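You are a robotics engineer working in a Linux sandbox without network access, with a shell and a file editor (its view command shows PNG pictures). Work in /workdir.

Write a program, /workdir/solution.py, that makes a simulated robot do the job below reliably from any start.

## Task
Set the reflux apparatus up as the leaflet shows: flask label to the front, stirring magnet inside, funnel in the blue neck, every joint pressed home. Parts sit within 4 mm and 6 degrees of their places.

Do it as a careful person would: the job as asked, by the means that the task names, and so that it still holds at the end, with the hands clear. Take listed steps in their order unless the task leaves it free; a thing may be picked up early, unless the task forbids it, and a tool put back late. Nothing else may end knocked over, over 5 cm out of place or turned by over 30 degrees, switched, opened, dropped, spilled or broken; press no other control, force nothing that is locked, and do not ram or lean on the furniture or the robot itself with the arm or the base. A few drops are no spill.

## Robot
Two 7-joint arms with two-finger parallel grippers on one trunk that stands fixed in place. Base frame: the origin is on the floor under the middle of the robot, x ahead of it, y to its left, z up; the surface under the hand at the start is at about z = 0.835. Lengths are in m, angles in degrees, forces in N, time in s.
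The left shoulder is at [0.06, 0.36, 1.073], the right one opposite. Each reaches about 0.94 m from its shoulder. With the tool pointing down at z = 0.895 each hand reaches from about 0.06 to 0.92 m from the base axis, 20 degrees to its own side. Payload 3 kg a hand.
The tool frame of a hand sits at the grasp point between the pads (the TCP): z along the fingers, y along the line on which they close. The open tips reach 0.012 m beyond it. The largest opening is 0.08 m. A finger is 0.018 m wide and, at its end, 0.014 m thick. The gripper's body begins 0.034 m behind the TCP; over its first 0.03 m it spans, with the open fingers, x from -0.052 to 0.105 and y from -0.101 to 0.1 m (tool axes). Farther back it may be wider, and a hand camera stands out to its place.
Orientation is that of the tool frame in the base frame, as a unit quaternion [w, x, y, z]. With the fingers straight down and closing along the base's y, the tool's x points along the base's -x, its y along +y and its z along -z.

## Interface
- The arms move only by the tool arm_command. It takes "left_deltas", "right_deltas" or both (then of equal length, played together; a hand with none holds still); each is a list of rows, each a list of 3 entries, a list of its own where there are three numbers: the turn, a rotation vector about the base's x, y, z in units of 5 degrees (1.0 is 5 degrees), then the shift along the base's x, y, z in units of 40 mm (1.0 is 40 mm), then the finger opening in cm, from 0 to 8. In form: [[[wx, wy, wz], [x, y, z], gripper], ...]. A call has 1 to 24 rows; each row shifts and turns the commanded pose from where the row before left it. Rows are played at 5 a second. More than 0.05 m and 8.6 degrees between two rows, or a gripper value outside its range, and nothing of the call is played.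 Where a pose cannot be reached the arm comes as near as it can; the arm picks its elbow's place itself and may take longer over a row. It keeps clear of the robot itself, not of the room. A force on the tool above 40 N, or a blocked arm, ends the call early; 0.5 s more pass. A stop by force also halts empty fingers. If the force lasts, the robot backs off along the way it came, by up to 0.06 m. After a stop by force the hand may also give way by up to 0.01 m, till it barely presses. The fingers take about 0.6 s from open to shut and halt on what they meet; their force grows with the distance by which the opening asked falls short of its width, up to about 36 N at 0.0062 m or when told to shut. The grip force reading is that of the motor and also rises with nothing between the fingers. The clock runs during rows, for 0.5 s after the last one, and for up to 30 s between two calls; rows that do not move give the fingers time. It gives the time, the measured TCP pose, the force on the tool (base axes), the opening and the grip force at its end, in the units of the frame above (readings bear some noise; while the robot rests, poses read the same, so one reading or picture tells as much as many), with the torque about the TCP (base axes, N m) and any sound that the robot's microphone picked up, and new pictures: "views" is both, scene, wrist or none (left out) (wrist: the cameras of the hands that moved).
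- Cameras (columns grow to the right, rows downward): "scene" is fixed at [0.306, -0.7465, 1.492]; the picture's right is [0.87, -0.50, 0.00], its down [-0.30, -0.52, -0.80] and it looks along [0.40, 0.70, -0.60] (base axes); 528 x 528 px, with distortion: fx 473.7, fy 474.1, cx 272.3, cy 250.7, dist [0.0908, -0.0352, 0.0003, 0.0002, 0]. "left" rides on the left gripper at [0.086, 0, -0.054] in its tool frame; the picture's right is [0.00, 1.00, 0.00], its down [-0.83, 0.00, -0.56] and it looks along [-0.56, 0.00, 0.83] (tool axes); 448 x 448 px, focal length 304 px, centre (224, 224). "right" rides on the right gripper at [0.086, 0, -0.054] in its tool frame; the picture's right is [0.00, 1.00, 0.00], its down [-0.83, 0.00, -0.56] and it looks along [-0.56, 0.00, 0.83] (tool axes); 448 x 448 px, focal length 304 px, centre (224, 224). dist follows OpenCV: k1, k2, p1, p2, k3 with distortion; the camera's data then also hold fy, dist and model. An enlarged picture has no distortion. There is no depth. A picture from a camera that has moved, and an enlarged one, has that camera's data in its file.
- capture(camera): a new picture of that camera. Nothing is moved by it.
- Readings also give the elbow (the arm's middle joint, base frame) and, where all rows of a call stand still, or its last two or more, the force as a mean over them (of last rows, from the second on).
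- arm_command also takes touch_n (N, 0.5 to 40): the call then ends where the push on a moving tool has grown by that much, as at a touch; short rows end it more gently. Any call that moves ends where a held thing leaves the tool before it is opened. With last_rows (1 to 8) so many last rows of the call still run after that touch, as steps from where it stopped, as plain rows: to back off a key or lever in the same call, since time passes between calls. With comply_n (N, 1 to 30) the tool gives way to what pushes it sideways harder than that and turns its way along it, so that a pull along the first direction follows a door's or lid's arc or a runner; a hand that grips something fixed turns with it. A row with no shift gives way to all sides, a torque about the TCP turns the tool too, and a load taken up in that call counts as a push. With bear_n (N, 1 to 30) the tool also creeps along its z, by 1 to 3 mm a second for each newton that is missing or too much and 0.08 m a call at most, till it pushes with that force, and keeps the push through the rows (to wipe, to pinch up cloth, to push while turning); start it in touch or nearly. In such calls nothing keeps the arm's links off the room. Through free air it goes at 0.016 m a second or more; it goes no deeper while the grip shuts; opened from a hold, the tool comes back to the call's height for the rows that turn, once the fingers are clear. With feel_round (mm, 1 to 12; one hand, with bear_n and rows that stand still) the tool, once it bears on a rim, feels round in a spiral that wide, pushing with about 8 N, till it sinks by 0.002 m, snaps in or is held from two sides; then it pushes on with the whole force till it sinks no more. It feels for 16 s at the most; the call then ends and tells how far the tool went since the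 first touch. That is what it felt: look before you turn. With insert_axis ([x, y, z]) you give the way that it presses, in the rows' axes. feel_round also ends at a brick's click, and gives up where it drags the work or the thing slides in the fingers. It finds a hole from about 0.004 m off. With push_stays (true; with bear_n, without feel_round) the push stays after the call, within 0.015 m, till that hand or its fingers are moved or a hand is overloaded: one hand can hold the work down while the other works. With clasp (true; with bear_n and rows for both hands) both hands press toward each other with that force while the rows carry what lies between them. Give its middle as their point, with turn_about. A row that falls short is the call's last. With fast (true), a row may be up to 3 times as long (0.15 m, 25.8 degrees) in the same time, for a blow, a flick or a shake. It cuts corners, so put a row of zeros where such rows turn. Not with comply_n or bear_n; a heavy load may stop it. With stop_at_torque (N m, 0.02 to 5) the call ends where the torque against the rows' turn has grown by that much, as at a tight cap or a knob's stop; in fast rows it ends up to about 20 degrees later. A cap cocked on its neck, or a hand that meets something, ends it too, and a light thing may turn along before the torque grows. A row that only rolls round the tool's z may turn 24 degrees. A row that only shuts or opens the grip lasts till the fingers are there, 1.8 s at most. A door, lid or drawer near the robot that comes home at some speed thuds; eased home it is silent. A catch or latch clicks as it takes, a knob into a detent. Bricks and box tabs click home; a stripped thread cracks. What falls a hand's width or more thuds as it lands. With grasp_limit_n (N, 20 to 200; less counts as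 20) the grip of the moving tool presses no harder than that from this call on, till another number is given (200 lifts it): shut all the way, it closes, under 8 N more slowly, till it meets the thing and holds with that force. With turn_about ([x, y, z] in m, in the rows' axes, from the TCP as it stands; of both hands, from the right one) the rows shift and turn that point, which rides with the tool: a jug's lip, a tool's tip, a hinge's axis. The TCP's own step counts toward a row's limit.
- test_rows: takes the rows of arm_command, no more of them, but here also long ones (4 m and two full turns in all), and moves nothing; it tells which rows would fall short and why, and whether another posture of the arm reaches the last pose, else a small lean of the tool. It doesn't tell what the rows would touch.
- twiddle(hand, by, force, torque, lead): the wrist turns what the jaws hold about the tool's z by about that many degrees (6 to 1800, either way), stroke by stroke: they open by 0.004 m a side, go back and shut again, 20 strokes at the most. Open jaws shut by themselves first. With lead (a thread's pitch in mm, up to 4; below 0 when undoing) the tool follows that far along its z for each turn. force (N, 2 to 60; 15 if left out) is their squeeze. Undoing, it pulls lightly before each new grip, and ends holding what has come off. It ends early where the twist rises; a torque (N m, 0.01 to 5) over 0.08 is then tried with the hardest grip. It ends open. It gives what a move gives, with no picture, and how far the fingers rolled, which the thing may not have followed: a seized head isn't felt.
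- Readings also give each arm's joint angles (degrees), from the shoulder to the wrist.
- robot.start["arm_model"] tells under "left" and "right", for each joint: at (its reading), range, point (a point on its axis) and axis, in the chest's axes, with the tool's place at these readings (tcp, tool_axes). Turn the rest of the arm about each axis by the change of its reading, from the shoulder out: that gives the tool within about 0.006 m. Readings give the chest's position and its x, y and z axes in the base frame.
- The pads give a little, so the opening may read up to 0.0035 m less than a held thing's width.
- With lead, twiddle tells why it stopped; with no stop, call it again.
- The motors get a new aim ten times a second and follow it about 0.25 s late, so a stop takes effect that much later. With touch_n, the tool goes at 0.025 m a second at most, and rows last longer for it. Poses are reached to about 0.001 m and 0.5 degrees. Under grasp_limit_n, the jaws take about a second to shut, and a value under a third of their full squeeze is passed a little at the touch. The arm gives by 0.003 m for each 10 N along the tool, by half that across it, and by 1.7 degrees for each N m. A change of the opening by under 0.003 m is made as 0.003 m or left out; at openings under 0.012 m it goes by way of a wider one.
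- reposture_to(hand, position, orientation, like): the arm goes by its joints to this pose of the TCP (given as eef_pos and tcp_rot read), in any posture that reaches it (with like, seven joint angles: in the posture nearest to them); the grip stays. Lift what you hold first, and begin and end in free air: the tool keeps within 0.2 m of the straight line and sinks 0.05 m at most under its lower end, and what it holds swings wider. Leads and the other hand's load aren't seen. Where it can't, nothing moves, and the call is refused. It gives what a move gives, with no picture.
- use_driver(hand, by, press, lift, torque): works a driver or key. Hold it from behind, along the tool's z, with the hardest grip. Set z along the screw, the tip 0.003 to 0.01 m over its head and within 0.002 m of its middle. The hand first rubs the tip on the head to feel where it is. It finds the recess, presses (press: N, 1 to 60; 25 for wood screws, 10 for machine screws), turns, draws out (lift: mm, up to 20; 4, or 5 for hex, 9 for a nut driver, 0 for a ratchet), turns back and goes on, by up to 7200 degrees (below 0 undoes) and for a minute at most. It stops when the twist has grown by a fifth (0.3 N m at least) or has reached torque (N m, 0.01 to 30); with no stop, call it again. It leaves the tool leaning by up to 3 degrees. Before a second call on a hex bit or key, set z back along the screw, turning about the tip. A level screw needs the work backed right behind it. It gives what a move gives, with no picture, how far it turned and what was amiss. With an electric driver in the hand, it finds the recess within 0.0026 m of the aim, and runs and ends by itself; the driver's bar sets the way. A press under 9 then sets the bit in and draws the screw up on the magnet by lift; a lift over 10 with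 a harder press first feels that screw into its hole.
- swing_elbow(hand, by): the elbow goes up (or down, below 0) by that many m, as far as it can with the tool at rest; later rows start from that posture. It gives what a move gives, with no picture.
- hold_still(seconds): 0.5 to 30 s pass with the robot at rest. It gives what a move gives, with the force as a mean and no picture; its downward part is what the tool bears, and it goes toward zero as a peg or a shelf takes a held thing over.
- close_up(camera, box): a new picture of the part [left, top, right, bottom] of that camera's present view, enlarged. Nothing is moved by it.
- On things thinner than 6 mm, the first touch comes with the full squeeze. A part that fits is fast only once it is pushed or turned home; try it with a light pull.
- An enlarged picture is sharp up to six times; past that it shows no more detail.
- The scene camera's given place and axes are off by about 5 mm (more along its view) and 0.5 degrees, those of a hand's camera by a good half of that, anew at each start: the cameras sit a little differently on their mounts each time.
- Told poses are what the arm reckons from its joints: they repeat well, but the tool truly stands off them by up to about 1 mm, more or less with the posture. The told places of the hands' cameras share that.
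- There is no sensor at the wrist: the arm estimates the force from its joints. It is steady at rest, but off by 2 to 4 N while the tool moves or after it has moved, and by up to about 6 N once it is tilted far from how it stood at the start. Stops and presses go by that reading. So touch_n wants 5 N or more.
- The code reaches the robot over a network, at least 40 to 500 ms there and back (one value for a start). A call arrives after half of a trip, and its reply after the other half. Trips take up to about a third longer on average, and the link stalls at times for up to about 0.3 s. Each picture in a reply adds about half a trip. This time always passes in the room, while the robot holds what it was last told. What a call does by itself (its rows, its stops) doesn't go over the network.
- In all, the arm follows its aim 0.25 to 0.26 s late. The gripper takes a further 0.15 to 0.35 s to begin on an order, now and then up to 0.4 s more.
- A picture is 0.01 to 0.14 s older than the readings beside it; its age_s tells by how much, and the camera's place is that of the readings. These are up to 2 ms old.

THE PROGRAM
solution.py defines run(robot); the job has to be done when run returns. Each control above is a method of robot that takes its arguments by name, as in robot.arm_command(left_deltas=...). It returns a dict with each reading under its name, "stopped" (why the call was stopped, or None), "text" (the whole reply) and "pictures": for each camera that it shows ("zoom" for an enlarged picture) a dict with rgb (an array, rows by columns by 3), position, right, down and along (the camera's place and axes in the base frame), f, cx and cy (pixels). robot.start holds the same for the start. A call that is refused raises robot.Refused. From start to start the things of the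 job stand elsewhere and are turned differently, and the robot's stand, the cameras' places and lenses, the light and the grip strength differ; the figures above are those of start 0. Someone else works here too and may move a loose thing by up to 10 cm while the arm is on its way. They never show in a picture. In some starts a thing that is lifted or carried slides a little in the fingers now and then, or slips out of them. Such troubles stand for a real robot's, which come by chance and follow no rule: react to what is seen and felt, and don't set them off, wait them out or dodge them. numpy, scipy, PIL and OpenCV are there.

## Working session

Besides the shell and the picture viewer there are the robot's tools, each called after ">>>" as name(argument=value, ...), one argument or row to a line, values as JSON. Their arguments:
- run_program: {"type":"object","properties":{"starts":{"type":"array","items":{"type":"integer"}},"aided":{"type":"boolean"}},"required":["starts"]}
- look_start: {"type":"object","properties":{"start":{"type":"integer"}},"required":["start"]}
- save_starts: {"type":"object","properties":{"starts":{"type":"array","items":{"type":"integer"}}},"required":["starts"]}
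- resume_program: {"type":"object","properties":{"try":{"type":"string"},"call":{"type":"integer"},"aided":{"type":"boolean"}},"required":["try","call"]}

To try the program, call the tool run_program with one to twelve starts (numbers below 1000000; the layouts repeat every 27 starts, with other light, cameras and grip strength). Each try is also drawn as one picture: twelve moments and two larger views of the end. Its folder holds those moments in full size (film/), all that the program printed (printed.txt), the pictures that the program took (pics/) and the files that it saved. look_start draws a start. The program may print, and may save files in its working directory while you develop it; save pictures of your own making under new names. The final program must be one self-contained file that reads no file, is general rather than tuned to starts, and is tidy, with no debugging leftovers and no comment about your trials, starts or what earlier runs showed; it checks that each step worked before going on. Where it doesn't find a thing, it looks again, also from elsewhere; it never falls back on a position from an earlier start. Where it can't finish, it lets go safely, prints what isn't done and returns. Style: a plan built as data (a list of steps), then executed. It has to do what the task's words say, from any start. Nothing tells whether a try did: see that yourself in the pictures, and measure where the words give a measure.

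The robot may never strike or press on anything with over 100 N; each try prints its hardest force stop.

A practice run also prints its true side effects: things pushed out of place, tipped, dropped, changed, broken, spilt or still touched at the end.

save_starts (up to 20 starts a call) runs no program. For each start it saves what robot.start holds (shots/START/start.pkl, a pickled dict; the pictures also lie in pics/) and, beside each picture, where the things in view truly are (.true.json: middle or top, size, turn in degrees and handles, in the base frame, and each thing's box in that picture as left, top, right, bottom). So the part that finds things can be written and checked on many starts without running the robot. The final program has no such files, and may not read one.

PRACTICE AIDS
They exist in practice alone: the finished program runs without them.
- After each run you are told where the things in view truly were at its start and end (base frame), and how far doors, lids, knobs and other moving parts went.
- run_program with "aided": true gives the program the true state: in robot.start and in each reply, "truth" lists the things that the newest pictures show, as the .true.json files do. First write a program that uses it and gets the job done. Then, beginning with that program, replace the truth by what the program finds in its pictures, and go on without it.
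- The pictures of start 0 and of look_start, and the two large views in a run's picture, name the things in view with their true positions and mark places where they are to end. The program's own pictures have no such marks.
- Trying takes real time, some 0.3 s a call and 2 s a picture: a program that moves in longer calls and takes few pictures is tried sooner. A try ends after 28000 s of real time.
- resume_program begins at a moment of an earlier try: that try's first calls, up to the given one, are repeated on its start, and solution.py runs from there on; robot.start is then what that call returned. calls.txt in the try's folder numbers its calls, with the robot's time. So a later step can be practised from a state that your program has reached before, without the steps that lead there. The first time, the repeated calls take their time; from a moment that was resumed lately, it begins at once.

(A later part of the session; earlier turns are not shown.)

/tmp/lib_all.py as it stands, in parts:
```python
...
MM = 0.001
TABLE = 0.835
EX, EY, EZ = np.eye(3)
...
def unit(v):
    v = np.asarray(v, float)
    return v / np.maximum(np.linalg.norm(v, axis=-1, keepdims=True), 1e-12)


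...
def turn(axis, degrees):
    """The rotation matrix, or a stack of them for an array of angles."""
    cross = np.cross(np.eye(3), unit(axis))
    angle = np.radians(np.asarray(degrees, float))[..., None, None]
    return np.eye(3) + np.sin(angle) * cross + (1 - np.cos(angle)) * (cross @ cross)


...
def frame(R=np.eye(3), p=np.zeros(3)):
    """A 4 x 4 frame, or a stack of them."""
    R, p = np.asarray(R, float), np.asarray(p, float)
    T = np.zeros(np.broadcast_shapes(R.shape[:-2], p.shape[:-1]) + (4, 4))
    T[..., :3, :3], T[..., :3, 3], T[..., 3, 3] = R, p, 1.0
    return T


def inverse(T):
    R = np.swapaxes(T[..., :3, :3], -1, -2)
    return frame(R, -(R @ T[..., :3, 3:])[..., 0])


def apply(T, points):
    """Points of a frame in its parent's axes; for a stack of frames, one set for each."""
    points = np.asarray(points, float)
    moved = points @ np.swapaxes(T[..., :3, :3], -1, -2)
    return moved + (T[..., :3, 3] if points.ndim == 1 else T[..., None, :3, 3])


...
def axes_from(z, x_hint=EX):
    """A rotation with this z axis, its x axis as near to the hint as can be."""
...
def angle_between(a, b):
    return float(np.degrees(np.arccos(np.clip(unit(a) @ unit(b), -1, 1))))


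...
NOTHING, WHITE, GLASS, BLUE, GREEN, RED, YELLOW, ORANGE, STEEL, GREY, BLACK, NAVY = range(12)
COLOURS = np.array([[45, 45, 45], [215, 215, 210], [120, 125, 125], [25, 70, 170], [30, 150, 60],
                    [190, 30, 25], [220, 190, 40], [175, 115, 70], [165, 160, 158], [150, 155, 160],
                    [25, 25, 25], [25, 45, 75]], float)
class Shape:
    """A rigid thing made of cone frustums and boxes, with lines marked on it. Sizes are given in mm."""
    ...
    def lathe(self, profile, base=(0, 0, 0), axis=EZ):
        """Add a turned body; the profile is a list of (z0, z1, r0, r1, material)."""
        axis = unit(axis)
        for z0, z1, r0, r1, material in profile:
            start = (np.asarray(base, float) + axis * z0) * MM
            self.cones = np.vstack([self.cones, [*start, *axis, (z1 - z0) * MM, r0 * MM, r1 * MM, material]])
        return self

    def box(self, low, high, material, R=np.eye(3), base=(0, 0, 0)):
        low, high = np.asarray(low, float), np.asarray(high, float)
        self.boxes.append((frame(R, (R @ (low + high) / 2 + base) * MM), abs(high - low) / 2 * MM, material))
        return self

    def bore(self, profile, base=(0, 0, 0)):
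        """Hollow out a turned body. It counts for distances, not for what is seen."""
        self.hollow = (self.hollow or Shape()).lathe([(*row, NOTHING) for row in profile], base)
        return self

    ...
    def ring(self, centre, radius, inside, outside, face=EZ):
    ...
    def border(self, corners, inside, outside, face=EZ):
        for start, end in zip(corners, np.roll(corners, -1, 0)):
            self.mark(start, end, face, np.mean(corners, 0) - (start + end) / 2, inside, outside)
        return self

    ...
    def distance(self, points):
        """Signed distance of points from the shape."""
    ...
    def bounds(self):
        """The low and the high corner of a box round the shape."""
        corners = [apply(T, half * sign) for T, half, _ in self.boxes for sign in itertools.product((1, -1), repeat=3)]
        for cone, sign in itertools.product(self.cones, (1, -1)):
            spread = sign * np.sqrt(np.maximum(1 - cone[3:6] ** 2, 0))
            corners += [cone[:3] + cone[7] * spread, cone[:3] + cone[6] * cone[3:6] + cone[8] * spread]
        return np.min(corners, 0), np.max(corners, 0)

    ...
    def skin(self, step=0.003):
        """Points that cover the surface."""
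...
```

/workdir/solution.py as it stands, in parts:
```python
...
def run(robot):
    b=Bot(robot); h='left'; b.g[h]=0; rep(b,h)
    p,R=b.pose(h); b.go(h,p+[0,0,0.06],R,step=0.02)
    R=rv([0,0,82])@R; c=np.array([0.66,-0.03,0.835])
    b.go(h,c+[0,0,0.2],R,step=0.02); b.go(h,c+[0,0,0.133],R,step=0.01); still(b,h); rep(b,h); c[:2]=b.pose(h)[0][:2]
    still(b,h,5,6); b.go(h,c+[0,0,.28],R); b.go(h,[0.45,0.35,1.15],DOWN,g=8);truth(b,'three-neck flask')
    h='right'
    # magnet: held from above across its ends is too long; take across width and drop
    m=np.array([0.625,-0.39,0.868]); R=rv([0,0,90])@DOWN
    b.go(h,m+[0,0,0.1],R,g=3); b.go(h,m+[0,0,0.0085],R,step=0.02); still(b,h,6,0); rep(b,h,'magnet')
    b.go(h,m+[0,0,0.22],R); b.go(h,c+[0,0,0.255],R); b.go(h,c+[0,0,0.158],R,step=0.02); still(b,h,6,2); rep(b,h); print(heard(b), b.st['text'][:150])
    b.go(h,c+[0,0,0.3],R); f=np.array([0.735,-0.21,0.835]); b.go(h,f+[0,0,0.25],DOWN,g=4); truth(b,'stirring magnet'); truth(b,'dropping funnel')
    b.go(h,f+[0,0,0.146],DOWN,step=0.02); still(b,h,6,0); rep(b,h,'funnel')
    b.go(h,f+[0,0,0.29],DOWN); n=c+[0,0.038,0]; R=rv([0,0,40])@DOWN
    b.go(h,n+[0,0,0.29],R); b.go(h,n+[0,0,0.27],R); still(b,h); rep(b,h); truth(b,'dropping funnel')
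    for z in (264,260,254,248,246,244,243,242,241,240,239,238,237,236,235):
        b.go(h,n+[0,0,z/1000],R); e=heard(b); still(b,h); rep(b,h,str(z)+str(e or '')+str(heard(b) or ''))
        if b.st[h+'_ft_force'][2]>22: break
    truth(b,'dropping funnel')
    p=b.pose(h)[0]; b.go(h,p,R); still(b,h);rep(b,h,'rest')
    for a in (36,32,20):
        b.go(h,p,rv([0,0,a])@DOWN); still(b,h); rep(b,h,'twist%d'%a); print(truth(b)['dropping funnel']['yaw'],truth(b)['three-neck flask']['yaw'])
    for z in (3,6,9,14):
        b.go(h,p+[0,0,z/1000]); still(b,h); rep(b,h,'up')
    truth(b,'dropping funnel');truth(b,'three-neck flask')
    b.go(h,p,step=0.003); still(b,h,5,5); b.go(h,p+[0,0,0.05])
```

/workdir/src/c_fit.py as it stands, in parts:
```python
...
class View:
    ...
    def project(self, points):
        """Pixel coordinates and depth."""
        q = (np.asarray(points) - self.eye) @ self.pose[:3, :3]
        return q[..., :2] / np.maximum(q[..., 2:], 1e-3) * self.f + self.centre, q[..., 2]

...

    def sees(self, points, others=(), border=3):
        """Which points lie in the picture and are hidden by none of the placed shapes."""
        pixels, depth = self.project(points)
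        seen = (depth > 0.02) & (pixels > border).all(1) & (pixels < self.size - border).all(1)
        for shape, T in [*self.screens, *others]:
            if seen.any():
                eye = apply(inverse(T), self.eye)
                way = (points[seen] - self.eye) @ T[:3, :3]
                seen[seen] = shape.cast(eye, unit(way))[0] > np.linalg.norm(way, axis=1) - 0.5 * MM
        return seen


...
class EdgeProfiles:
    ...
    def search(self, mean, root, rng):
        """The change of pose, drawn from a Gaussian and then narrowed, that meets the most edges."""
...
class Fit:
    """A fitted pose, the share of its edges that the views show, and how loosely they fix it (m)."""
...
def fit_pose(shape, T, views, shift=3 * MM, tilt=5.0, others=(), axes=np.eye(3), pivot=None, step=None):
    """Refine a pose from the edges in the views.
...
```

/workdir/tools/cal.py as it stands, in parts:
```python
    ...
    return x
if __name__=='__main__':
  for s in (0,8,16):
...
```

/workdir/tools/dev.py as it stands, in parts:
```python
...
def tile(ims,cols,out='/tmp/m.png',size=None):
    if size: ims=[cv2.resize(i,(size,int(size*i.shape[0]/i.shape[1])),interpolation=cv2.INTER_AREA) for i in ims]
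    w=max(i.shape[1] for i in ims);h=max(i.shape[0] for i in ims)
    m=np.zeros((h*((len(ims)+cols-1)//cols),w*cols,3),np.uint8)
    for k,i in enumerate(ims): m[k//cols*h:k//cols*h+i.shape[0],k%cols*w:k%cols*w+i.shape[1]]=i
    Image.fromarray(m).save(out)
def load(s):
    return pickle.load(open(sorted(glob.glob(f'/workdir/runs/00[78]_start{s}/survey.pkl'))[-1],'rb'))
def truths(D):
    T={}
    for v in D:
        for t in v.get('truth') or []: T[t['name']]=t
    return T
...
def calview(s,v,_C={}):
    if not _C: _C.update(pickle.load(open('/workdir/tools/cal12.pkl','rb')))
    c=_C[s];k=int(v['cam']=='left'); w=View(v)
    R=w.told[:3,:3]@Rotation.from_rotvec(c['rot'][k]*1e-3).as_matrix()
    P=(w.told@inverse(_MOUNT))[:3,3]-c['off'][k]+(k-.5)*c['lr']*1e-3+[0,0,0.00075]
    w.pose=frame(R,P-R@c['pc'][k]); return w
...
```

View /tmp/m2.png

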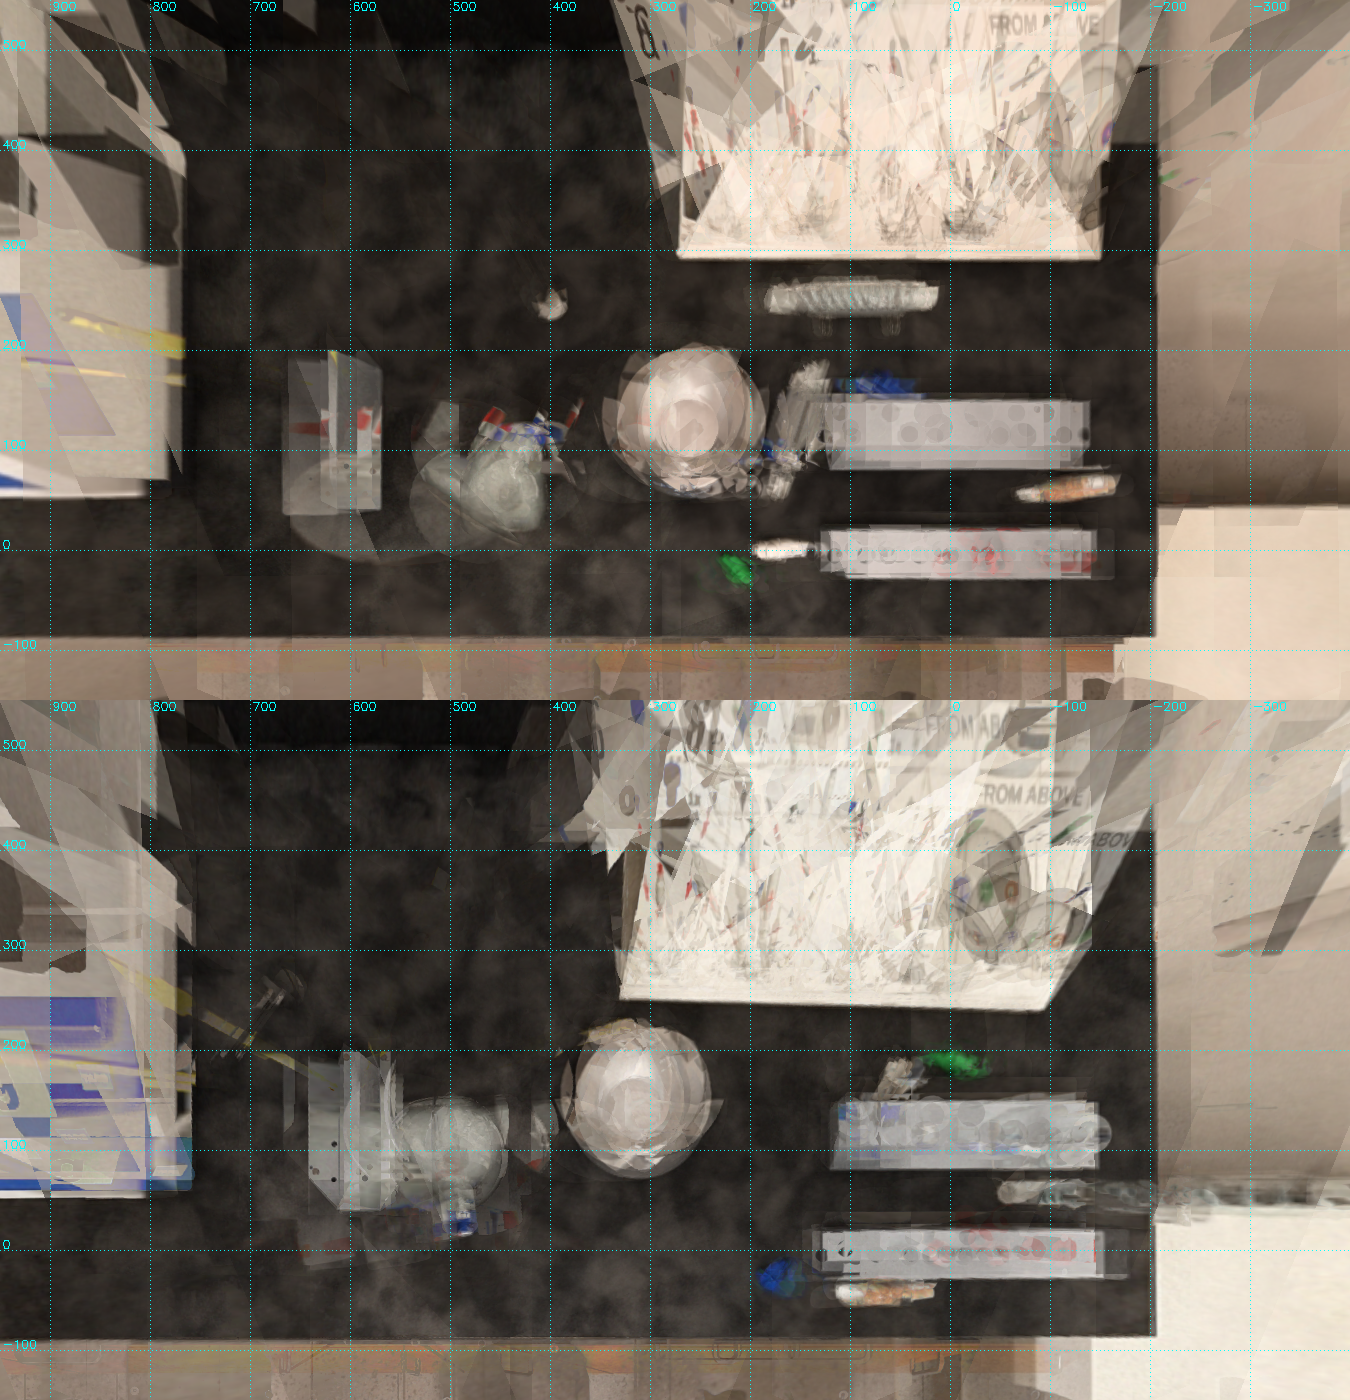

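```bash
cd /workdir
cat > src/b_parts.py <<'E'


# ---------------------------------------------------------------- the parts, the room and the hands

class Part:
    """A part of the apparatus. Its z axis points up and its x axis to the front when it is in place.

    host, seat: the part that takes it and its origin there; dip: how far it goes in;
    period: the turn after which it looks the same (0 for round); lying: the tilt of its axis on the counter;
    grips: (point, radius) of the round places to take it by; anchors: (material, point) to search from.
    """

    def __init__(self, shape, host=None, seat=(0, 0, 0), dip=21, period=0, lying=90, grips=(), anchors=()):
        self.shape, self.host, self.period, self.lying = shape, host, period, lying
        self.seat, self.dip = frame(p=np.multiply(seat, MM)), dip * MM
        self.grips = [(np.multiply(point, MM), radius * MM) for point, radius in grips]
        self.anchors = [(material, np.multiply(point, MM)) for material, point in anchors]


def on_axis(radius, *heights):
    return [((0, 0, z), radius) for z in heights]


def small_cone(material):
    return 0, 21, 5.8, 7.0, material


def with_socket(shape, top, base=(0, 0)):
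    return shape.ring((*base, top), 7.3, GLASS, WHITE)


def block_shape():
    shape = Shape().lathe([(0, 34.5, 68, 68, NOTHING), (34.5, 35.5, 68, 68, WHITE)]).ring((0, 0, 35.5), 50.2, GREY, WHITE)
    shape.lathe([(0, 36, 11.2, 11.2, NOTHING), (36, 37, 11.2, 11.2, WHITE)], (57.9, 52.2, 0))
    for angle in (45, 135, 225, 315):
        shape.box((52, -6.5, 35), (54, 6.5, 58), NOTHING, turn(EZ, angle))
    return shape.bore([(7, 18, 29, 41.4), (18, 28, 41.4, 47.5), (28, 36, 47.5, 50.3), (36, 80, 50.3, 50.3)])


def flask_shape():
    arc = np.radians(np.linspace(-56.8, 73, 12))
    z, r = 43.5 + 52 * np.sin(arc), 52 * np.cos(arc)
    shape = Shape().lathe([(z[k], z[k + 1], r[k], r[k + 1], GLASS) for k in range(11)])
    shape.lathe([(93, 106, 15, 15, GLASS), (106, 135.5, 15, 15, WHITE)]).ring((0, 0, 135.5), 13.0, GLASS, WHITE)
    for y, band in ((-38, BLUE), (38, RED)):
        shape.lathe([(70, 98.5, 9.9, 9.9, GLASS), (98.5, 105.7, 9.9, 9.9, WHITE), (105.7, 119.7, 10.1, 10.1, band),
                     (119.7, 122.7, 9.9, 9.9, WHITE)], (0, y, 0))
        with_socket(shape, 122.7, (0, y))
    return shape


def funnel_shape():
    shape = Shape().lathe([small_cone(WHITE), (21, 24, 9.3, 9.3, GLASS), (24, 28, 9.3, 5, GLASS), (28, 49, 5, 5, GLASS),
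                           (49, 62, 5, 15, GLASS), (62, 107, 15, 15, GLASS), (107, 115, 15, 10, GLASS),
                           (115, 139, 10, 10, WHITE)])
    shape.lathe([(-12, 12, 4.5, 4.5, WHITE)], (0, 0, 38.5), EX)
    return with_socket(shape.box((12, -10, 36.2), (20, 10, 40.8), BLUE), 139)


def condenser_shape():
    shape = Shape().lathe([(0, 26.5, 10.4, 11.75, WHITE), (26.5, 29, 14.3, 14.3, GLASS), (29, 34, 14.3, 8.7, GLASS),
                           (34, 40, 8.7, 8.7, GLASS), (40, 48, 8.7, 14.9, GLASS), (48, 135, 14.9, 14.9, GLASS),
                           (135, 143, 14.9, 10, GLASS), (143, 167, 10, 10, WHITE)])
    for z in (60, 123):
        shape.lathe([(14, 33, 3.7, 3.7, WHITE)], (0, 0, z), -EX)
    return with_socket(shape, 167)


def stopper_shape():
    shape = Shape().lathe([small_cone(BLUE)])
    for angle in (22.5, 67.5, 112.5, 157.5):
        shape.box((-11.1, -4.6, 21), (11.1, 4.6, 35), BLUE, turn(EZ, angle))
    return shape


def thermometer_shape():
    shape = Shape().lathe([(0, 171.5, 3.2, 3.2, YELLOW), (171.5, 173, 3.2, 1.5, GLASS)])
    for angle in (30, 90, 150):
        shape.box((-6, -3.46, 128), (6, 3.46, 139.5), YELLOW, turn(EZ, angle))
    return shape


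def sleeve_shape():
    shape = Shape().lathe([(0, 18.4, 10.2, 10.2, RED)])
    return shape.ring((0, 0, 18.4), 3.3, BLACK, RED).ring((0, 0, 0), 6.9, BLACK, RED, -EZ)


PARTS = {
    "block": Part(block_shape(), period=360),
    "flask": Part(flask_shape(), "block", (0, 0, 8), 36, 360, 92,
                  on_axis(15, 124) + [((0, y, 112), 10) for y in (-38, 38)],
                  [(RED, (0, 38, 113)), (BLUE, (0, -38, 113))]),
    "condenser": Part(condenser_shape(), "flask", (0, 0, 109), 26.5, 360, 90,
                      on_axis(14.9, 77, 92, 107) + on_axis(10, 157), [(WHITE, (0, 0, 13)), (WHITE, (0, 0, 155))]),
    "funnel": Part(funnel_shape(), "flask", (0, -38, 101.3), 21, 360, 90,
                   on_axis(15, 75, 95) + on_axis(10, 129), [(WHITE, (0, 0, 11)), (WHITE, (0, 0, 127))]),
    "drying tube": Part(with_socket(Shape().lathe([
        (0, 20.5, 5.8, 7, WHITE), (20.5, 23.5, 9.5, 9.5, GLASS), (23.5, 27, 9.5, 5, GLASS), (27, 33.5, 5, 12, GLASS),
        (33.5, 61, 11.8, 11.8, ORANGE), (61, 67, 12, 10, GLASS), (67, 91, 10.1, 10.1, WHITE)]), 91),
        "condenser", (0, 0, 146), grips=on_axis(12, 48) + on_axis(10, 81), anchors=[(ORANGE, (0, 0, 47))]),
    "thermometer": Part(thermometer_shape(), "sleeve", (0, 0, -109.6), 128, 60, 92,
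                        on_axis(3.2, 153, 161), [(YELLOW, (0, 0, 134))]),
    "bung": Part(Shape().lathe([small_cone(GREEN), (21, 34, 10.5, 10.5, GREEN), (34, 35, 10.5, 9.5, GREEN),
                                (35, 43, 3, 3, WHITE)]),
                 "drying tube", (0, 0, 70), lying=77, grips=on_axis(10.5, 28, 31.5, 35), anchors=[(GREEN, (0, 0, 26))]),
    "stopper": Part(stopper_shape(), "funnel", (0, 0, 118), period=45,
                    grips=on_axis(11.1, 28, 31.5, 35), anchors=[(BLUE, (0, 0, 26))]),
    "sleeve": Part(sleeve_shape(), "adaptor", (0, 0, 39), 8, grips=on_axis(10.2, 10, 13.5), anchors=[(RED, (0, 0, 9))]),
    "adaptor": Part(Shape().lathe([small_cone(WHITE), (21, 39, 10.3, 10.3, WHITE), (39, 47, 6.6, 6.6, WHITE)])
                    .ring((0, 0, 47), 3.6, GLASS, WHITE),
                    "flask", (0, 38, 101.3), grips=on_axis(10.3, 31.5, 35), anchors=[(WHITE, (0, 0, 28))]),
    "dial": Part(Shape().lathe([(0, 3, 0.5, 2, STEEL), (3, 80, 2, 2, STEEL), (80, 83, 3, 16, STEEL),
                                (83, 94, 16, 16, STEEL)]).ring((0, 0, 94), 14.5, WHITE, STEEL),
                 "block", (57.9, 52.2, 7), 30, lying=92, grips=on_axis(16, 88.5, 91), anchors=[(STEEL, (0, 0, 88))]),
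    "magnet": Part(Shape().lathe([(-9.4, -7.2, 3, 5.2, WHITE), (-7.2, 7.2, 5.2, 5.2, WHITE), (7.2, 9.4, 5.2, 3, WHITE)]),
                   "flask", grips=on_axis(5, 0), anchors=[(WHITE, (0, 0, 0))]),
}

# The room's frame has its origin on the counter under the middle of the long rack.
RACKS = (((0, 0), (22, 130), 28), ((110, 0), (30, 120), 33), ((110, 590), (70, 22), 50))
RACK_HOLES = ([(0, y, 7.2, 28) for y in (-100, -50, 0, 50, 100)]
              + [(110, -80, 7.2, 33), (110, 0, 12, 33), (110, 80, 7.2, 33), (151, 591, 3.6, 50), (70, 591, 2.4, 50)])
COUNTER_FRONT, COUNTER_END = -87 * MM, -206 * MM


def racks_shape():
    shape = Shape()
    for (x, y), (a, b), height in RACKS:
        shape.box((x - a, y - b, 0), (x + a, y + b, height), NOTHING)
        shape.border(np.array([(x - a, y - b, height), (x + a, y - b, height), (x + a, y + b, height),
                               (x - a, y + b, height)], float), GREY, NOTHING)
    for x, y, radius, height in RACK_HOLES:
        shape.bore([(3, height + 20, radius, radius)], (x, y, 0))
    return shape


def leaflet_shape():
    lean = turn(EY, 35)
    shape = Shape().box((0, -210, 0), (4, 210, 322), NOTHING, lean, (-95, 0, 3))
    corners = np.array([(0, -210, 0), (0, 210, 0), (0, 210, 322), (0, -210, 322)]) @ lean.T + (-95, 0, 3)
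    return shape.border(corners, WHITE, NOTHING, -lean[:, 0])


FURNITURE = {
    "counter": Shape().box((COUNTER_FRONT / MM, COUNTER_END / MM, -835), (600, 1500, 0), NOTHING),
    "racks": racks_shape(),
    "balance": Shape().box((50, 745, 0), (360, 1045, 170), NOTHING),
    "shelf": Shape().box((235, -260, 470), (600, 1500, 560), NOTHING).box((560, -600, 0), (700, 1500, 900), NOTHING),
}
LEAFLET = leaflet_shape()

MOUNT = frame(axes_from([-0.5626, 0, 0.8267], EY), [0.086, 0, -0.054])
PAD = 3 * MM
PALM = [((-21, -101, -50), (21, 101, -34)), ((-26, -101, -70), (26, 101, -50)), ((-32, -101, -104), (32, 101, -70)),
        ((-52, -18, -84), (-20, 18, -47)), ((28, -8, -108), (72, 8, -76)), ((-26, -92, -155), (26, 92, -112))]
CAMERA_BOX = ((73, -14, -86), (113, 14, -49))
FINGER = [((-9, 0, -6), (9, 14.5, 12)), ((-10, 0, -15), (10, 19, -6)), ((-10.5, 0, -24), (10.5, 23, -15)),
          ((-10.5, 0, -34), (10.5, 26.5, -24))]


@functools.cache
def hand_shape(opening_mm, body=True):
    """The gripper in its tool frame, or its fingers alone."""
    shape = Shape()
    for (low, high), side in itertools.product(FINGER, (1, -1)):
        shape.box(np.add(low, (0, opening_mm / 2, 0)) * (1, side, 1),
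                  np.add(high, (0, opening_mm / 2, 0)) * (1, side, 1), NOTHING)
    if body:
        for low, high in [*PALM, CAMERA_BOX]:
            shape.box(low, high, NOTHING)
        shape.lathe([(-240, -104, 46, 46, NOTHING)])
    return shape
E
cat > src/d_find.py <<'E'


# ---------------------------------------------------------------- finding things

HUES = (RED, BLUE, GREEN, YELLOW, ORANGE)
LIGHT = GLASS


def ramp(values, low, high):
    return np.clip((values - low) / (high - low), 0, 1)


class Tints:
    """For each pixel of a view, how much it speaks for (+1) or against (-1) each material; 0 where it cannot tell."""

    def __init__(self, view, known):
        self.view, n = view, view.size
        rgb = cv2.GaussianBlur(view.rgb.astype(np.float32), (0, 0), 0.8)
        grey = rgb.mean(2)
        plain = (np.ptp(rgb, axis=2) < 0.4 * grey) & (grey > 70) & (rgb.max(2) < 250)
        if plain.sum() > 500:
            rgb /= np.median(rgb[plain] / grey[plain, None], 0)
        chroma = np.log(rgb + 12)
        chroma -= chroma.mean(2, keepdims=True)
        vivid = np.linalg.norm(chroma, axis=2) + 1e-6
        self.rays = view.rays(np.stack(np.meshgrid(*[np.arange(1, n, 2.0)] * 2), -1))
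        self.depth = np.full(self.rays.shape[:2], 9.0)
        self.ground = np.zeros(self.depth.shape, np.uint8)
        self.maps = np.zeros((n, n, 12), np.float32)
        floor = cv2.blur(cv2.morphologyEx(cv2.blur(grey, (5, 5)), cv2.MORPH_OPEN, np.ones((n // 5,) * 2)), (31, 31))
        light, white = ramp((grey + 10) / (floor + 10), 1.35, 1.9), ramp((grey + 10) / (floor + 10), 2.0, 2.8)
        tells = np.ones((n, n), np.float32)
        if known:
            self.trace_room(known)
            ground = cv2.resize(self.ground, (n, n), interpolation=cv2.INTER_NEAREST)
            even = cv2.erode(ground, np.ones((3, 3))) == cv2.dilate(ground, np.ones((3, 3)))
            tells = ((ground > 0) & even).astype(np.float32)
            for face in np.unique(ground[ground > 1]):
                on = ground == face
                ratio = (grey[on] + 10) / (np.median(grey[on]) + 10)
                top = face % 3 == 1
                white[on] = ramp(ratio, 1.04, 1.12) if top else ramp(ratio, 1.4, 1.9)
                light[on] = np.maximum(white[on], 0.5)
                white[on] = np.maximum(white[on], 0.15 + 0.35 * top * (abs(ratio - 0.75) < 0.18))
        hued = np.zeros((n, n), np.float32)
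        for material in HUES:
            colour = np.log(COLOURS[material] + 12)
            colour -= colour.mean()
            like = ramp(chroma @ unit(colour) / vivid, 0.88, 0.96) * ramp(vivid / np.linalg.norm(colour), 0.3, 0.55)
            self.maps[..., material] = np.maximum(2 * like - 1, light * 0.5 - 1) * np.maximum(tells, self.tells_hue(known))
            hued = np.maximum(hued, like)
        self.maps[..., WHITE] = (np.maximum(2 * white - 1, light - 1) * (1 - hued) - 0.5 * hued) * tells
        self.maps[..., LIGHT] = ((2 * light - 1) * (1 - hued) - 0.3 * hued) * tells
        self.maps[..., STEEL] = cv2.dilate(self.maps[..., LIGHT], np.ones((3, 3)))
        self.maps[..., NOTHING] = (1 - 2 * np.maximum(light, hued)) * tells
        for shape, T in view.screens:
            self.explain(shape, T)

    def tells_hue(self, known):
        if not known:
            return 1.0
        return cv2.resize((self.ground > 0).astype(np.float32), self.maps.shape[:2], interpolation=cv2.INTER_NEAREST)

    def cast(self, shape, T):
        """The distance to a placed shape along the ray of every second pixel."""
        corners = apply(T, list(itertools.product(*np.transpose(shape.bounds))))
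        pixels, depth = self.view.project(corners)
        low, high = np.zeros(2, int), np.array(self.depth.shape)
        if depth.min() > 0.02:
            low, high = (np.clip(edge, 0, high).astype(int) for edge in (pixels.min(0) / 2, pixels.max(0) / 2 + 1))
        window, reach = np.s_[low[1]:high[1], low[0]:high[0]], np.full(self.depth.shape, 9.0)
        rays = self.rays[window]
        if rays.size:
            eye = apply(inverse(T), self.view.eye)
            reach[window] = shape.cast(eye, rays.reshape(-1, 3) @ T[:3, :3])[0].reshape(rays.shape[:2])
        return reach

    def trace_room(self, known):
        """Number the ground behind each pixel: 1 for the counter, from 2 on for the racks' faces, else 0."""
        for name, (shape, T) in known.items():
            if name in PARTS:
                continue
            reach = self.cast(shape, T)
            nearer = reach < self.depth
            self.depth[nearer] = reach[nearer]
            at = apply(inverse(T), self.view.eye + self.rays[nearer] * reach[nearer, None]) / MM
            ground = (name == "counter") * (at[:, 2] > -0.5)
            if name == "racks":
                ground = np.zeros(len(at), int)
                for k, (middle, half, height) in enumerate(RACKS):
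                    gap = np.c_[abs(at[:, :2] - middle) - half, at[:, 2] - height]
                    on = (gap < 1).all(1)
                    screw = (gap[:, :2] > -11).all(1) & (gap[:, 2] > -0.5)
                    ground[on] = np.where(screw, 0, 2 + 3 * k + gap.argmax(1))[on]
            self.ground[nearer] = ground

    def explain(self, shape, T):
        """Take the pixels that a found thing covers out of the search."""
        reach = self.cast(shape, T)
        self.depth = np.minimum(self.depth, reach)
        covered = cv2.resize((reach < 9).astype(np.uint8), self.maps.shape[:2], interpolation=cv2.INTER_NEAREST)
        covered = cv2.dilate(covered, np.ones((4, 4))) > 0
        own = {*shape.cones[:, 9], *(box[2] for box in shape.boxes), *([BLUE] if shape is PARTS["block"].shape else [])}
        self.maps[covered] *= (self.maps[covered] > 0) & [m in HUES and m not in own for m in range(12)]

    def at(self, points, materials):
        pixels, depth = self.view.project(points)
        inside = (depth > 0.03) & (pixels > 0).all(-1) & (pixels < self.view.size).all(-1)
        u, v = np.moveaxis(np.where(inside[..., None], pixels, 0).astype(int), -1, 0)
        reach = np.linalg.norm(points - self.view.eye, axis=-1)
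        return self.maps[v, u, materials] * (inside & (reach < self.depth[v // 2, u // 2] + 6 * MM))


@functools.cache
def beads(shape):
    """Balls along a shape's axes: centre, axis, radius, material, and whether the background shows beside them."""
    rows = []
    for cone in shape.cones:
        count = max(int(round(cone[6] / (9 * MM))), int(cone[9] != GLASS and cone[6] > 5 * MM))
        for share in (np.arange(count) + 0.5) / max(count, 1):
            rows.append([*(cone[:3] + cone[3:6] * cone[6] * share), *cone[3:6],
                         cone[7] + share * (cone[8] - cone[7]), cone[9]])
    rows += [[*T[:3, 3], *EZ, np.sort(half)[1 + (len(shape.boxes) > 1)], material] for T, half, material in shape.boxes[:2]]
    return np.array(rows)


class Search:
    """The search for things in a set of views, in a world of things that are known already."""

    def __init__(self, views, world):
        self.views, self.world = views, world
        self.tints = [Tints(view, world.things) for view in views]
        self.rng = np.random.default_rng(1)
        for name in world.things:
            if name in PARTS:
                self.explain(name)

    def explain(self, name):
        for tints in self.tints:
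            tints.explain(*self.world.things[name])

    def near(self, point, border=-30):
        return [t for t in self.tints if t.view.sees(np.array([point]), border=border, screened=False)[0]]

    def anchors(self, material, count):
        """The places at which the most views show this material."""
        points, heights = [np.zeros((0, 3))], np.arange(4, 180, 4) * MM
        for tints in self.tints:
            inner = cv2.distanceTransform((tints.maps[..., material] > 0.4).astype(np.uint8), cv2.DIST_L2, 3)
            v, u = np.nonzero((inner > 1.5) & (inner >= cv2.dilate(inner, np.ones((5, 5)))))
            pick = self.rng.permutation(len(u))[:150]
            rays = tints.view.rays(np.c_[u[pick], v[pick]] + 0.5)
            rays = rays[rays[:, 2] < -0.2]
            line = tints.view.eye + rays[:, None] * ((TABLE + heights - tints.view.eye[2]) / rays[:, 2:])[..., None]
            best = self.agreement(line, material).argmax(1) if len(rays) else []
            points.append(line[np.arange(len(rays)), best])
        points = np.vstack(points)
        score, chosen = self.agreement(points, material), []
        while len(chosen) < count and len(score) and score.max() > 0.25:
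            chosen.append(points[score.argmax()])
            score[np.linalg.norm(points - chosen[-1], axis=1) < 12 * MM] = -1
        return chosen

    def agreement(self, points, material):
        around = np.vstack([np.zeros(3), np.eye(3), -np.eye(3)]) * 3 * MM
        values = np.array([t.at(points[..., None, :] + around[:1 if points.ndim > 2 else 7], material).mean(-1)
                           for t in self.tints])
        return values.sum(0) / ((values != 0).sum(0) + 1.5)

    def score(self, shape, poses):
        """How well the colours in and beside the outline agree with each pose, from -1 to 1."""
        b = beads(shape)
        centres, axes = apply(poses, b[:, :3]), b[:, 3:6] @ np.swapaxes(poses[:, :3, :3], 1, 2)
        radii, materials = b[:, 6:7], b[:, 7].astype(int)
        low, high = shape.bounds[0][2], shape.bounds[1][2]
        ends = apply(poses, [(0, 0, low - 8 * MM), (0, 0, high + 8 * MM)])
        weight = np.where(np.isin(materials, HUES), 2.0, 1.0)
        inner, outer, count = np.zeros((3, len(poses)))
        for tints in self.near(centres.mean((0, 1))):
            side = unit(np.cross(axes, centres - tints.view.eye))
            values = sum(tints.at(centres + k * radii * side, materials) for k in (-0.55, 0, 0.55)) / 3
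            inner += values @ weight / weight.sum()
            count += (values != 0) @ weight / weight.sum()
            beside = sum(tints.at(centres + k * (radii + 4 * MM) * side, NOTHING) for k in (-1, 1)) / 2
            outer += 0.7 * beside.mean(1) + 0.3 * tints.at(ends, NOTHING).mean(1)
        sunk = np.maximum((TABLE + 0.7 * radii[:, 0] * np.hypot(axes[..., 0], axes[..., 1]) - centres[..., 2]).max(1), 0)
        return (0.7 * inner + 0.3 * outer) / (count + 1.0) - sunk / (20 * MM)

    def climb(self, part, T):
        """Random search round a pose."""
        shape = part.shape
        for shift in (5 * MM, 3 * MM, 1.5 * MM):
            spins = self.rng.standard_normal((160, 3)) * min(0.35, 1.5 * shift / shape.extent)
            R = Rotation.from_rotvec(spins).as_matrix() @ T[:3, :3]
            if part.period == 360 and shape.extent < 0.095:
                R[::2] = R[::2] @ turn(EZ, self.rng.uniform(0, 360, 80))
            pivot = shape.middle * EZ
            poses = frame(R, apply(T, pivot) + self.rng.standard_normal((160, 3)) * shift * 0.7 - R @ pivot)
            poses[0] = T
            score = self.score(shape, poses)
            T = poses[score.argmax()]
        return T, score.max()

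    def guesses(self, name, region=None):
        """Rough poses of a part with their scores, the best first."""
        part, found = PARTS[name], []
        k = np.arange(int(250 + 6000 * part.shape.extent * (name != "flask"))) + 0.5
        z = 1 - 2 * k / len(k)
        ways = np.c_[np.sqrt(1 - z * z) * np.cos(2.4 * k), np.sqrt(1 - z * z) * np.sin(2.4 * k), z]
        turns = np.array([axes_from(way, EZ) for way in [*ways, EZ, -EZ]])
        if name == "flask":
            turns = (turns[:, None] @ turn(EZ, np.arange(0, 360, 24))).reshape(-1, 3, 3)
        for material, point in part.anchors:
            for anchor in self.anchors(material, 4 if material in HUES and material != YELLOW else 16):
                if region is None or np.linalg.norm(anchor - region[0]) < region[1] + part.shape.extent:
                    poses = frame(turns, anchor - turns @ point)
                    poses = poses[apply(poses, beads(part.shape)[:, :3])[..., 2].min(1) > TABLE - 2 * MM]
                    if len(poses):
                        score = self.score(part.shape, poses)
                        found.append((poses[score.argmax()], score.max()))
        found = [self.climb(part, T) for T, _ in sorted(found, key=lambda f: -f[1])[:6]]
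        distinct = []
        for T, score in sorted(found, key=lambda f: -f[1]):
            if not any(alike(part, T, other, 8 * MM) for other, _ in distinct):
                distinct.append((T, score))
        return distinct

    def part(self, name, region=None):
        """The best fit of a part, with its merit."""
        part, best = PARTS[name], (Fit(np.eye(4)), 0.0)
        guesses = self.guesses(name, region)
        for T, score in guesses[:3]:
            if score < guesses[0][1] - 0.25:
                break
            views = sorted((t.view for t in self.near(apply(T, part.shape.middle), 10)),
                           key=lambda view: np.linalg.norm(view.eye - T[:3, 3]))[:7]
            for start in variants(name, T):
                fit = fit_part(name, start, views, self.world, 3 * MM)
                merit = 0.5 * (fit.quality + self.score(part.shape, fit.pose[None])[0]) - self.world.misfit(name, fit.pose)
                if merit > best[1]:
                    best = fit, merit
        return best

    def upright(self, shape, points, materials, places, yaws):
        """The place and the yaw on the counter at which points of an upright thing meet their materials best."""
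        def score(poses):
            values = np.array([t.at(apply(poses, points), materials) for t in self.tints])
            return (values.sum(0) / ((values != 0).sum(0) + 1)).mean(1)
        poses = frame(p=np.c_[places, np.full(len(places), TABLE)])
        poses = poses[np.argsort(-score(poses @ frame(turn(EZ, np.median(yaws)))))[:8]]
        poses = (poses[:, None] @ frame(turn(EZ, yaws))).reshape(-1, 4, 4)
        T = poses[score(poses).argmax()]
        views = [t.view for t in self.tints]
        others = list(self.world.things.values())
        fit = fit_pose(shape, T, views, [6 * MM, 6 * MM, 0.3 * MM], [0.02, 0.02, np.ptp(yaws[:2]) / 2 + 0.05],
                       others, step=shape.extent / 25)
        return fit_pose(shape, fit.pose, views, [2 * MM, 2 * MM, 0.3 * MM], [0.02, 0.02, np.ptp(yaws[:2]) / 4 + 0.05],
                        others, step=shape.extent / 25)

    def racks(self):
        points = [(x + a * i + 7 * i * out, y + b * j, height) for (x, y), (a, b), height in RACKS
                  for i in (-1, 1) for j in np.linspace(-0.6, 0.6, 3) for out in (-1, 1)]
        points += [(x + a * i, y + b * j + 7 * j * out, height) for (x, y), (a, b), height in RACKS
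                   for i in (-0.5, 0.5) for j in (-1, 1) for out in (-1, 1)]
        return self.upright(FURNITURE["racks"], np.array(points) * MM, np.tile([LIGHT, NOTHING], len(points) // 2),
                            grid(0.5, 0.78, -0.6, -0.1, 0.008), np.zeros(2))

    def leaflet(self):
        corners, room = LEAFLET.marks[:, :3], self.world.things["racks"][1][:3, 3]
        across, up = unit(corners[1] - corners[0]), unit(corners[3] - corners[0])
        points = [corners[0] + across * d + up * 0.012 * out for d in np.linspace(0.03, 0.39, 6) for out in (1, -1)]
        points += [corner + up * d + across * 0.012 * out * side for corner, side in zip(corners, (1, -1))
                   for d in (0.015, 0.035, 0.06) for out in (1, -1)]
        return self.upright(LEAFLET, np.array(points), np.tile([LIGHT, NOTHING], len(points) // 2),
                            room[:2] + grid(0.25, 0.48, -0.05, 0.4, 0.008), np.arange(-12, 13, 3.0))

    def block(self):
        spokes = turn(EZ, np.arange(0, 360, 30)) @ EX
        well = np.array([57.9, 52.2, 37]) + np.vstack([np.zeros(3), spokes[::2] * 7])
        points = np.vstack([spokes * 62 + (0, 0, 35.5), spokes * 76 + (0, 0, 35.5), well]) * MM
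        room = self.world.things["racks"][1][:3, 3]
        return self.upright(PARTS["block"].shape, points, np.repeat([LIGHT, NOTHING, LIGHT], [12, 12, 7]),
                            room[:2] + grid(-0.08, 0.46, -0.2, 0.72, 0.007), np.arange(0, 360, 5.0))


def grid(x0, x1, y0, y1, step):
    return np.stack(np.meshgrid(np.arange(x0, x1, step), np.arange(y0, y1, step)), -1).reshape(-1, 2)


def alike(part, A, B, within):
    """Whether two poses put both ends of a part's axis in the same places."""
    ends = np.array(part.shape.bounds) * EZ
    return np.linalg.norm(apply(A, ends) - apply(B, ends), axis=1).max() < within


def variants(name, T):
    """A pose, and those that look much like it from afar."""
    part = PARTS[name]
    middle = part.shape.middle * EZ
    if name in ("adaptor", "sleeve", "condenser"):
        return [T, T @ frame(turn(EX, 180), 2 * middle)]
    return [T]


def fit_part(name, T, views, world, shift, tilt=None):
    """Fit a part near a pose; its turn about its own axis is searched as far as that shows."""
    part = PARTS[name]
    tilt = tilt or min(np.degrees(shift / part.shape.extent), 12)
    roll = {0: 0.01, 45: 12, 60: 15, 360: tilt * (1 if name in ("flask", "block") else 3)}[part.period]
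    others = [thing for other, thing in world.things.items() if other not in (name, "counter", "shelf")]
    return fit_pose(part.shape, T, views, shift, [tilt, tilt, roll], others, T[:3, :3], part.shape.middle * EZ)
E
cat > src/f_world.py <<'E'


# ---------------------------------------------------------------- the world and collisions

class World:
    """What is known of the room: each thing's shape and pose."""

    def __init__(self, things=()):
        self.things = dict(things)

    def put(self, name, T):
        self.things[name] = (PARTS[name].shape, T)

    def pose(self, name):
        return self.things[name][1]

    def without(self, *names):
        return World({name: thing for name, thing in self.things.items() if name not in names})

    def plus(self, poses):
        return World({**self.things, **{name: (PARTS[name].shape, T) for name, T in poses.items()}})

    def clearance(self, points, radii=0.0, cap=0.03):
        """The least gap between the things and each set of balls; the last axis but one runs over a set."""
        flat = points.reshape(-1, 3)
        radii = np.broadcast_to(radii, points.shape[:-1]).ravel()
        gap = np.full(len(flat), cap)
        if len(flat) == 0:
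            return np.zeros(points.shape[:-2])
        columns, reach = np.ascontiguousarray(flat.T), radii.max() + cap
        for shape, T in self.things.values():
            middle, half = apply(T, shape.middle), abs(T[:3, :3]) @ (shape.bounds[1] - shape.middle) + reach
            near = np.flatnonzero(abs(columns[2] - middle[2]) < half[2])
            for k in (1, 0):
                near = near[abs(columns[k, near] - middle[k]) < half[k]]
            if len(near):
                gap[near] = np.minimum(gap[near], shape.distance(apply(inverse(T), flat[near])) - radii[near])
        return gap.reshape(points.shape[:-1]).min(-1)

    def misfit(self, name, T):
        """How far a pose is from resting on something: 0 if it just touches, 0.1 for each 4 mm afloat or sunk."""
        gap = self.without(name).clearance(apply(T, PARTS[name].shape.skin(0.005)))
        return max(abs(float(gap)) - 2 * MM, 0) * 25
E
python3 - <<'E'
s=open('/workdir/src/c_fit.py').read()
s=s.replace("def sees(self, points, others=(), border=3):","def sees(self, points, others=(), border=3, screened=True):").replace("for shape, T in [*self.screens, *others]:","for shape, T in [*(self.screens if screened else ()), *others]:")
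s=s.replace('''            if seen.any():
                eye = apply(inverse(T), self.eye)
                way = (points[seen] - self.eye) @ T[:3, :3]
                seen[seen] = shape.cast(eye, unit(way))[0] > np.linalg.norm(way, axis=1) - 0.5 * MM
''','''            to_shape = apply(T, shape.middle) - self.eye
            along = rays @ to_shape
            near = seen & (to_shape @ to_shape - along ** 2 < shape.extent ** 2) & (along - shape.extent < reach)
            if near.any():
                seen[near] = shape.cast(apply(inverse(T), self.eye), rays[near] @ T[:3, :3])[0] > reach[near] - 0.5 * MM
''').replace('''        for shape, T in [*(self''','''        rays, reach = unit(points - self.eye), np.linalg.norm(points - self.eye, axis=1)
        for shape, T in [*(self''')
open('/workdir/src/c_fit.py','w').write(s)
E
cat > /workdir/tools/det.py <<'E'
exec(open('/workdir/tools/dev.py').read())
TN={'block':'heating block','flask':'three-neck flask','condenser':'coil condenser','funnel':'dropping funnel','drying tube':'drying tube','thermometer':'stem thermometer','bung':'vented bung','stopper':'funnel stopper','sleeve':'rubber sleeve','adaptor':'thermometer adaptor','dial':'dial thermometer','magnet':'stirring magnet'}
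def sviews(s):
    D=load(s);V=[]
    for v in D:
        if v['tag']=='survey':
            w=calview(s,v); w.screens=[(hand_shape(80,False),w.pose@inverse(MOUNT))]; V.append(w)
    return D,V
def detect(s,show=True):
    D,V=sviews(s);T=truths(D);W=World();t0=time.time()
    S=Search(V,W);f=S.racks()
    for n,sh in FURNITURE.items(): W.things[n]=(sh,f.pose)
    l=S.leaflet();W.things['leaflet']=(LEAFLET,l.pose)
    out='%d racks %.2f %s leaflet %.2f %s %.1fs\n'%(s,f.quality,(f.pose[:2,3]-T['stem thermometer']['centre'][:2]+[.151,.591])*1e3,l.quality,(l.pose[:2,3]-T['leaflet']['centre'][:2])*1e3,time.time()-t0)
    S=Search(V,W)
    for n in PARTS:
        t1=time.time()
        if n=='block': f=S.block();m=f.quality
        else: f,m=S.part(n)
        if m>0: W.put(n,f.pose);S.explain(n)
        t=T[TN[n]];e=np.linalg.norm(apply(f.pose,PARTS[n].shape.middle)-t['centre'])*1e3
        dt=angle_between(f.pose[:3,2],EZ)-(90 if n=='magnet' else t['tilt'])
        out+=' %s%s q%.2f m%.2f e%.1f t%.0f %.1fs;'%('!!' if e>4 or abs(dt)>6 else '',n[:5],f.quality,m,e,dt,time.time()-t1)
    print(out,flush=True)
    pickle.dump({n:T for n,(sh,T) in W.things.items()},open(f'/tmp/world{s}.pkl','wb'))
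    return W,V,S
if __name__=='__main__':
    for s in map(int,sys.argv[1:]): W,V,S=detect(s)
E
cd /workdir; export OMP_NUM_THREADS=1 OPENBLAS_NUM_THREADS=1; python3 tools/det.py 0 2>&1 | tail -20
```

```text
0 racks 0.94 [0.106 0.021] leaflet 0.88 [-1.248 -0.154] 2.9s
 block q0.75 m0.75 e1.8 t0 1.5s; flask q0.71 m0.50 e0.9 t-0 3.7s; !!conde q0.44 m0.44 e24.1 t8 3.2s; !!funne q0.30 m0.22 e188.5 t89 2.8s; dryin q0.60 m0.16 e1.0 t2 0.8s; !!therm q0.00 m0.00 e1181.5 t-1 0.2s; bung q0.77 m0.71 e0.7 t-0 0.4s; !!stopp q0.44 m0.37 e14.0 t14 0.8s; !!sleev q0.48 m0.54 e0.7 t93 0.4s; adapt q0.94 m0.83 e0.7 t0 1.4s; dial q0.73 m0.76 e1.0 t1 1.9s; !!magne q0.80 m0.67 e250.6 t-16 0.6s;
```

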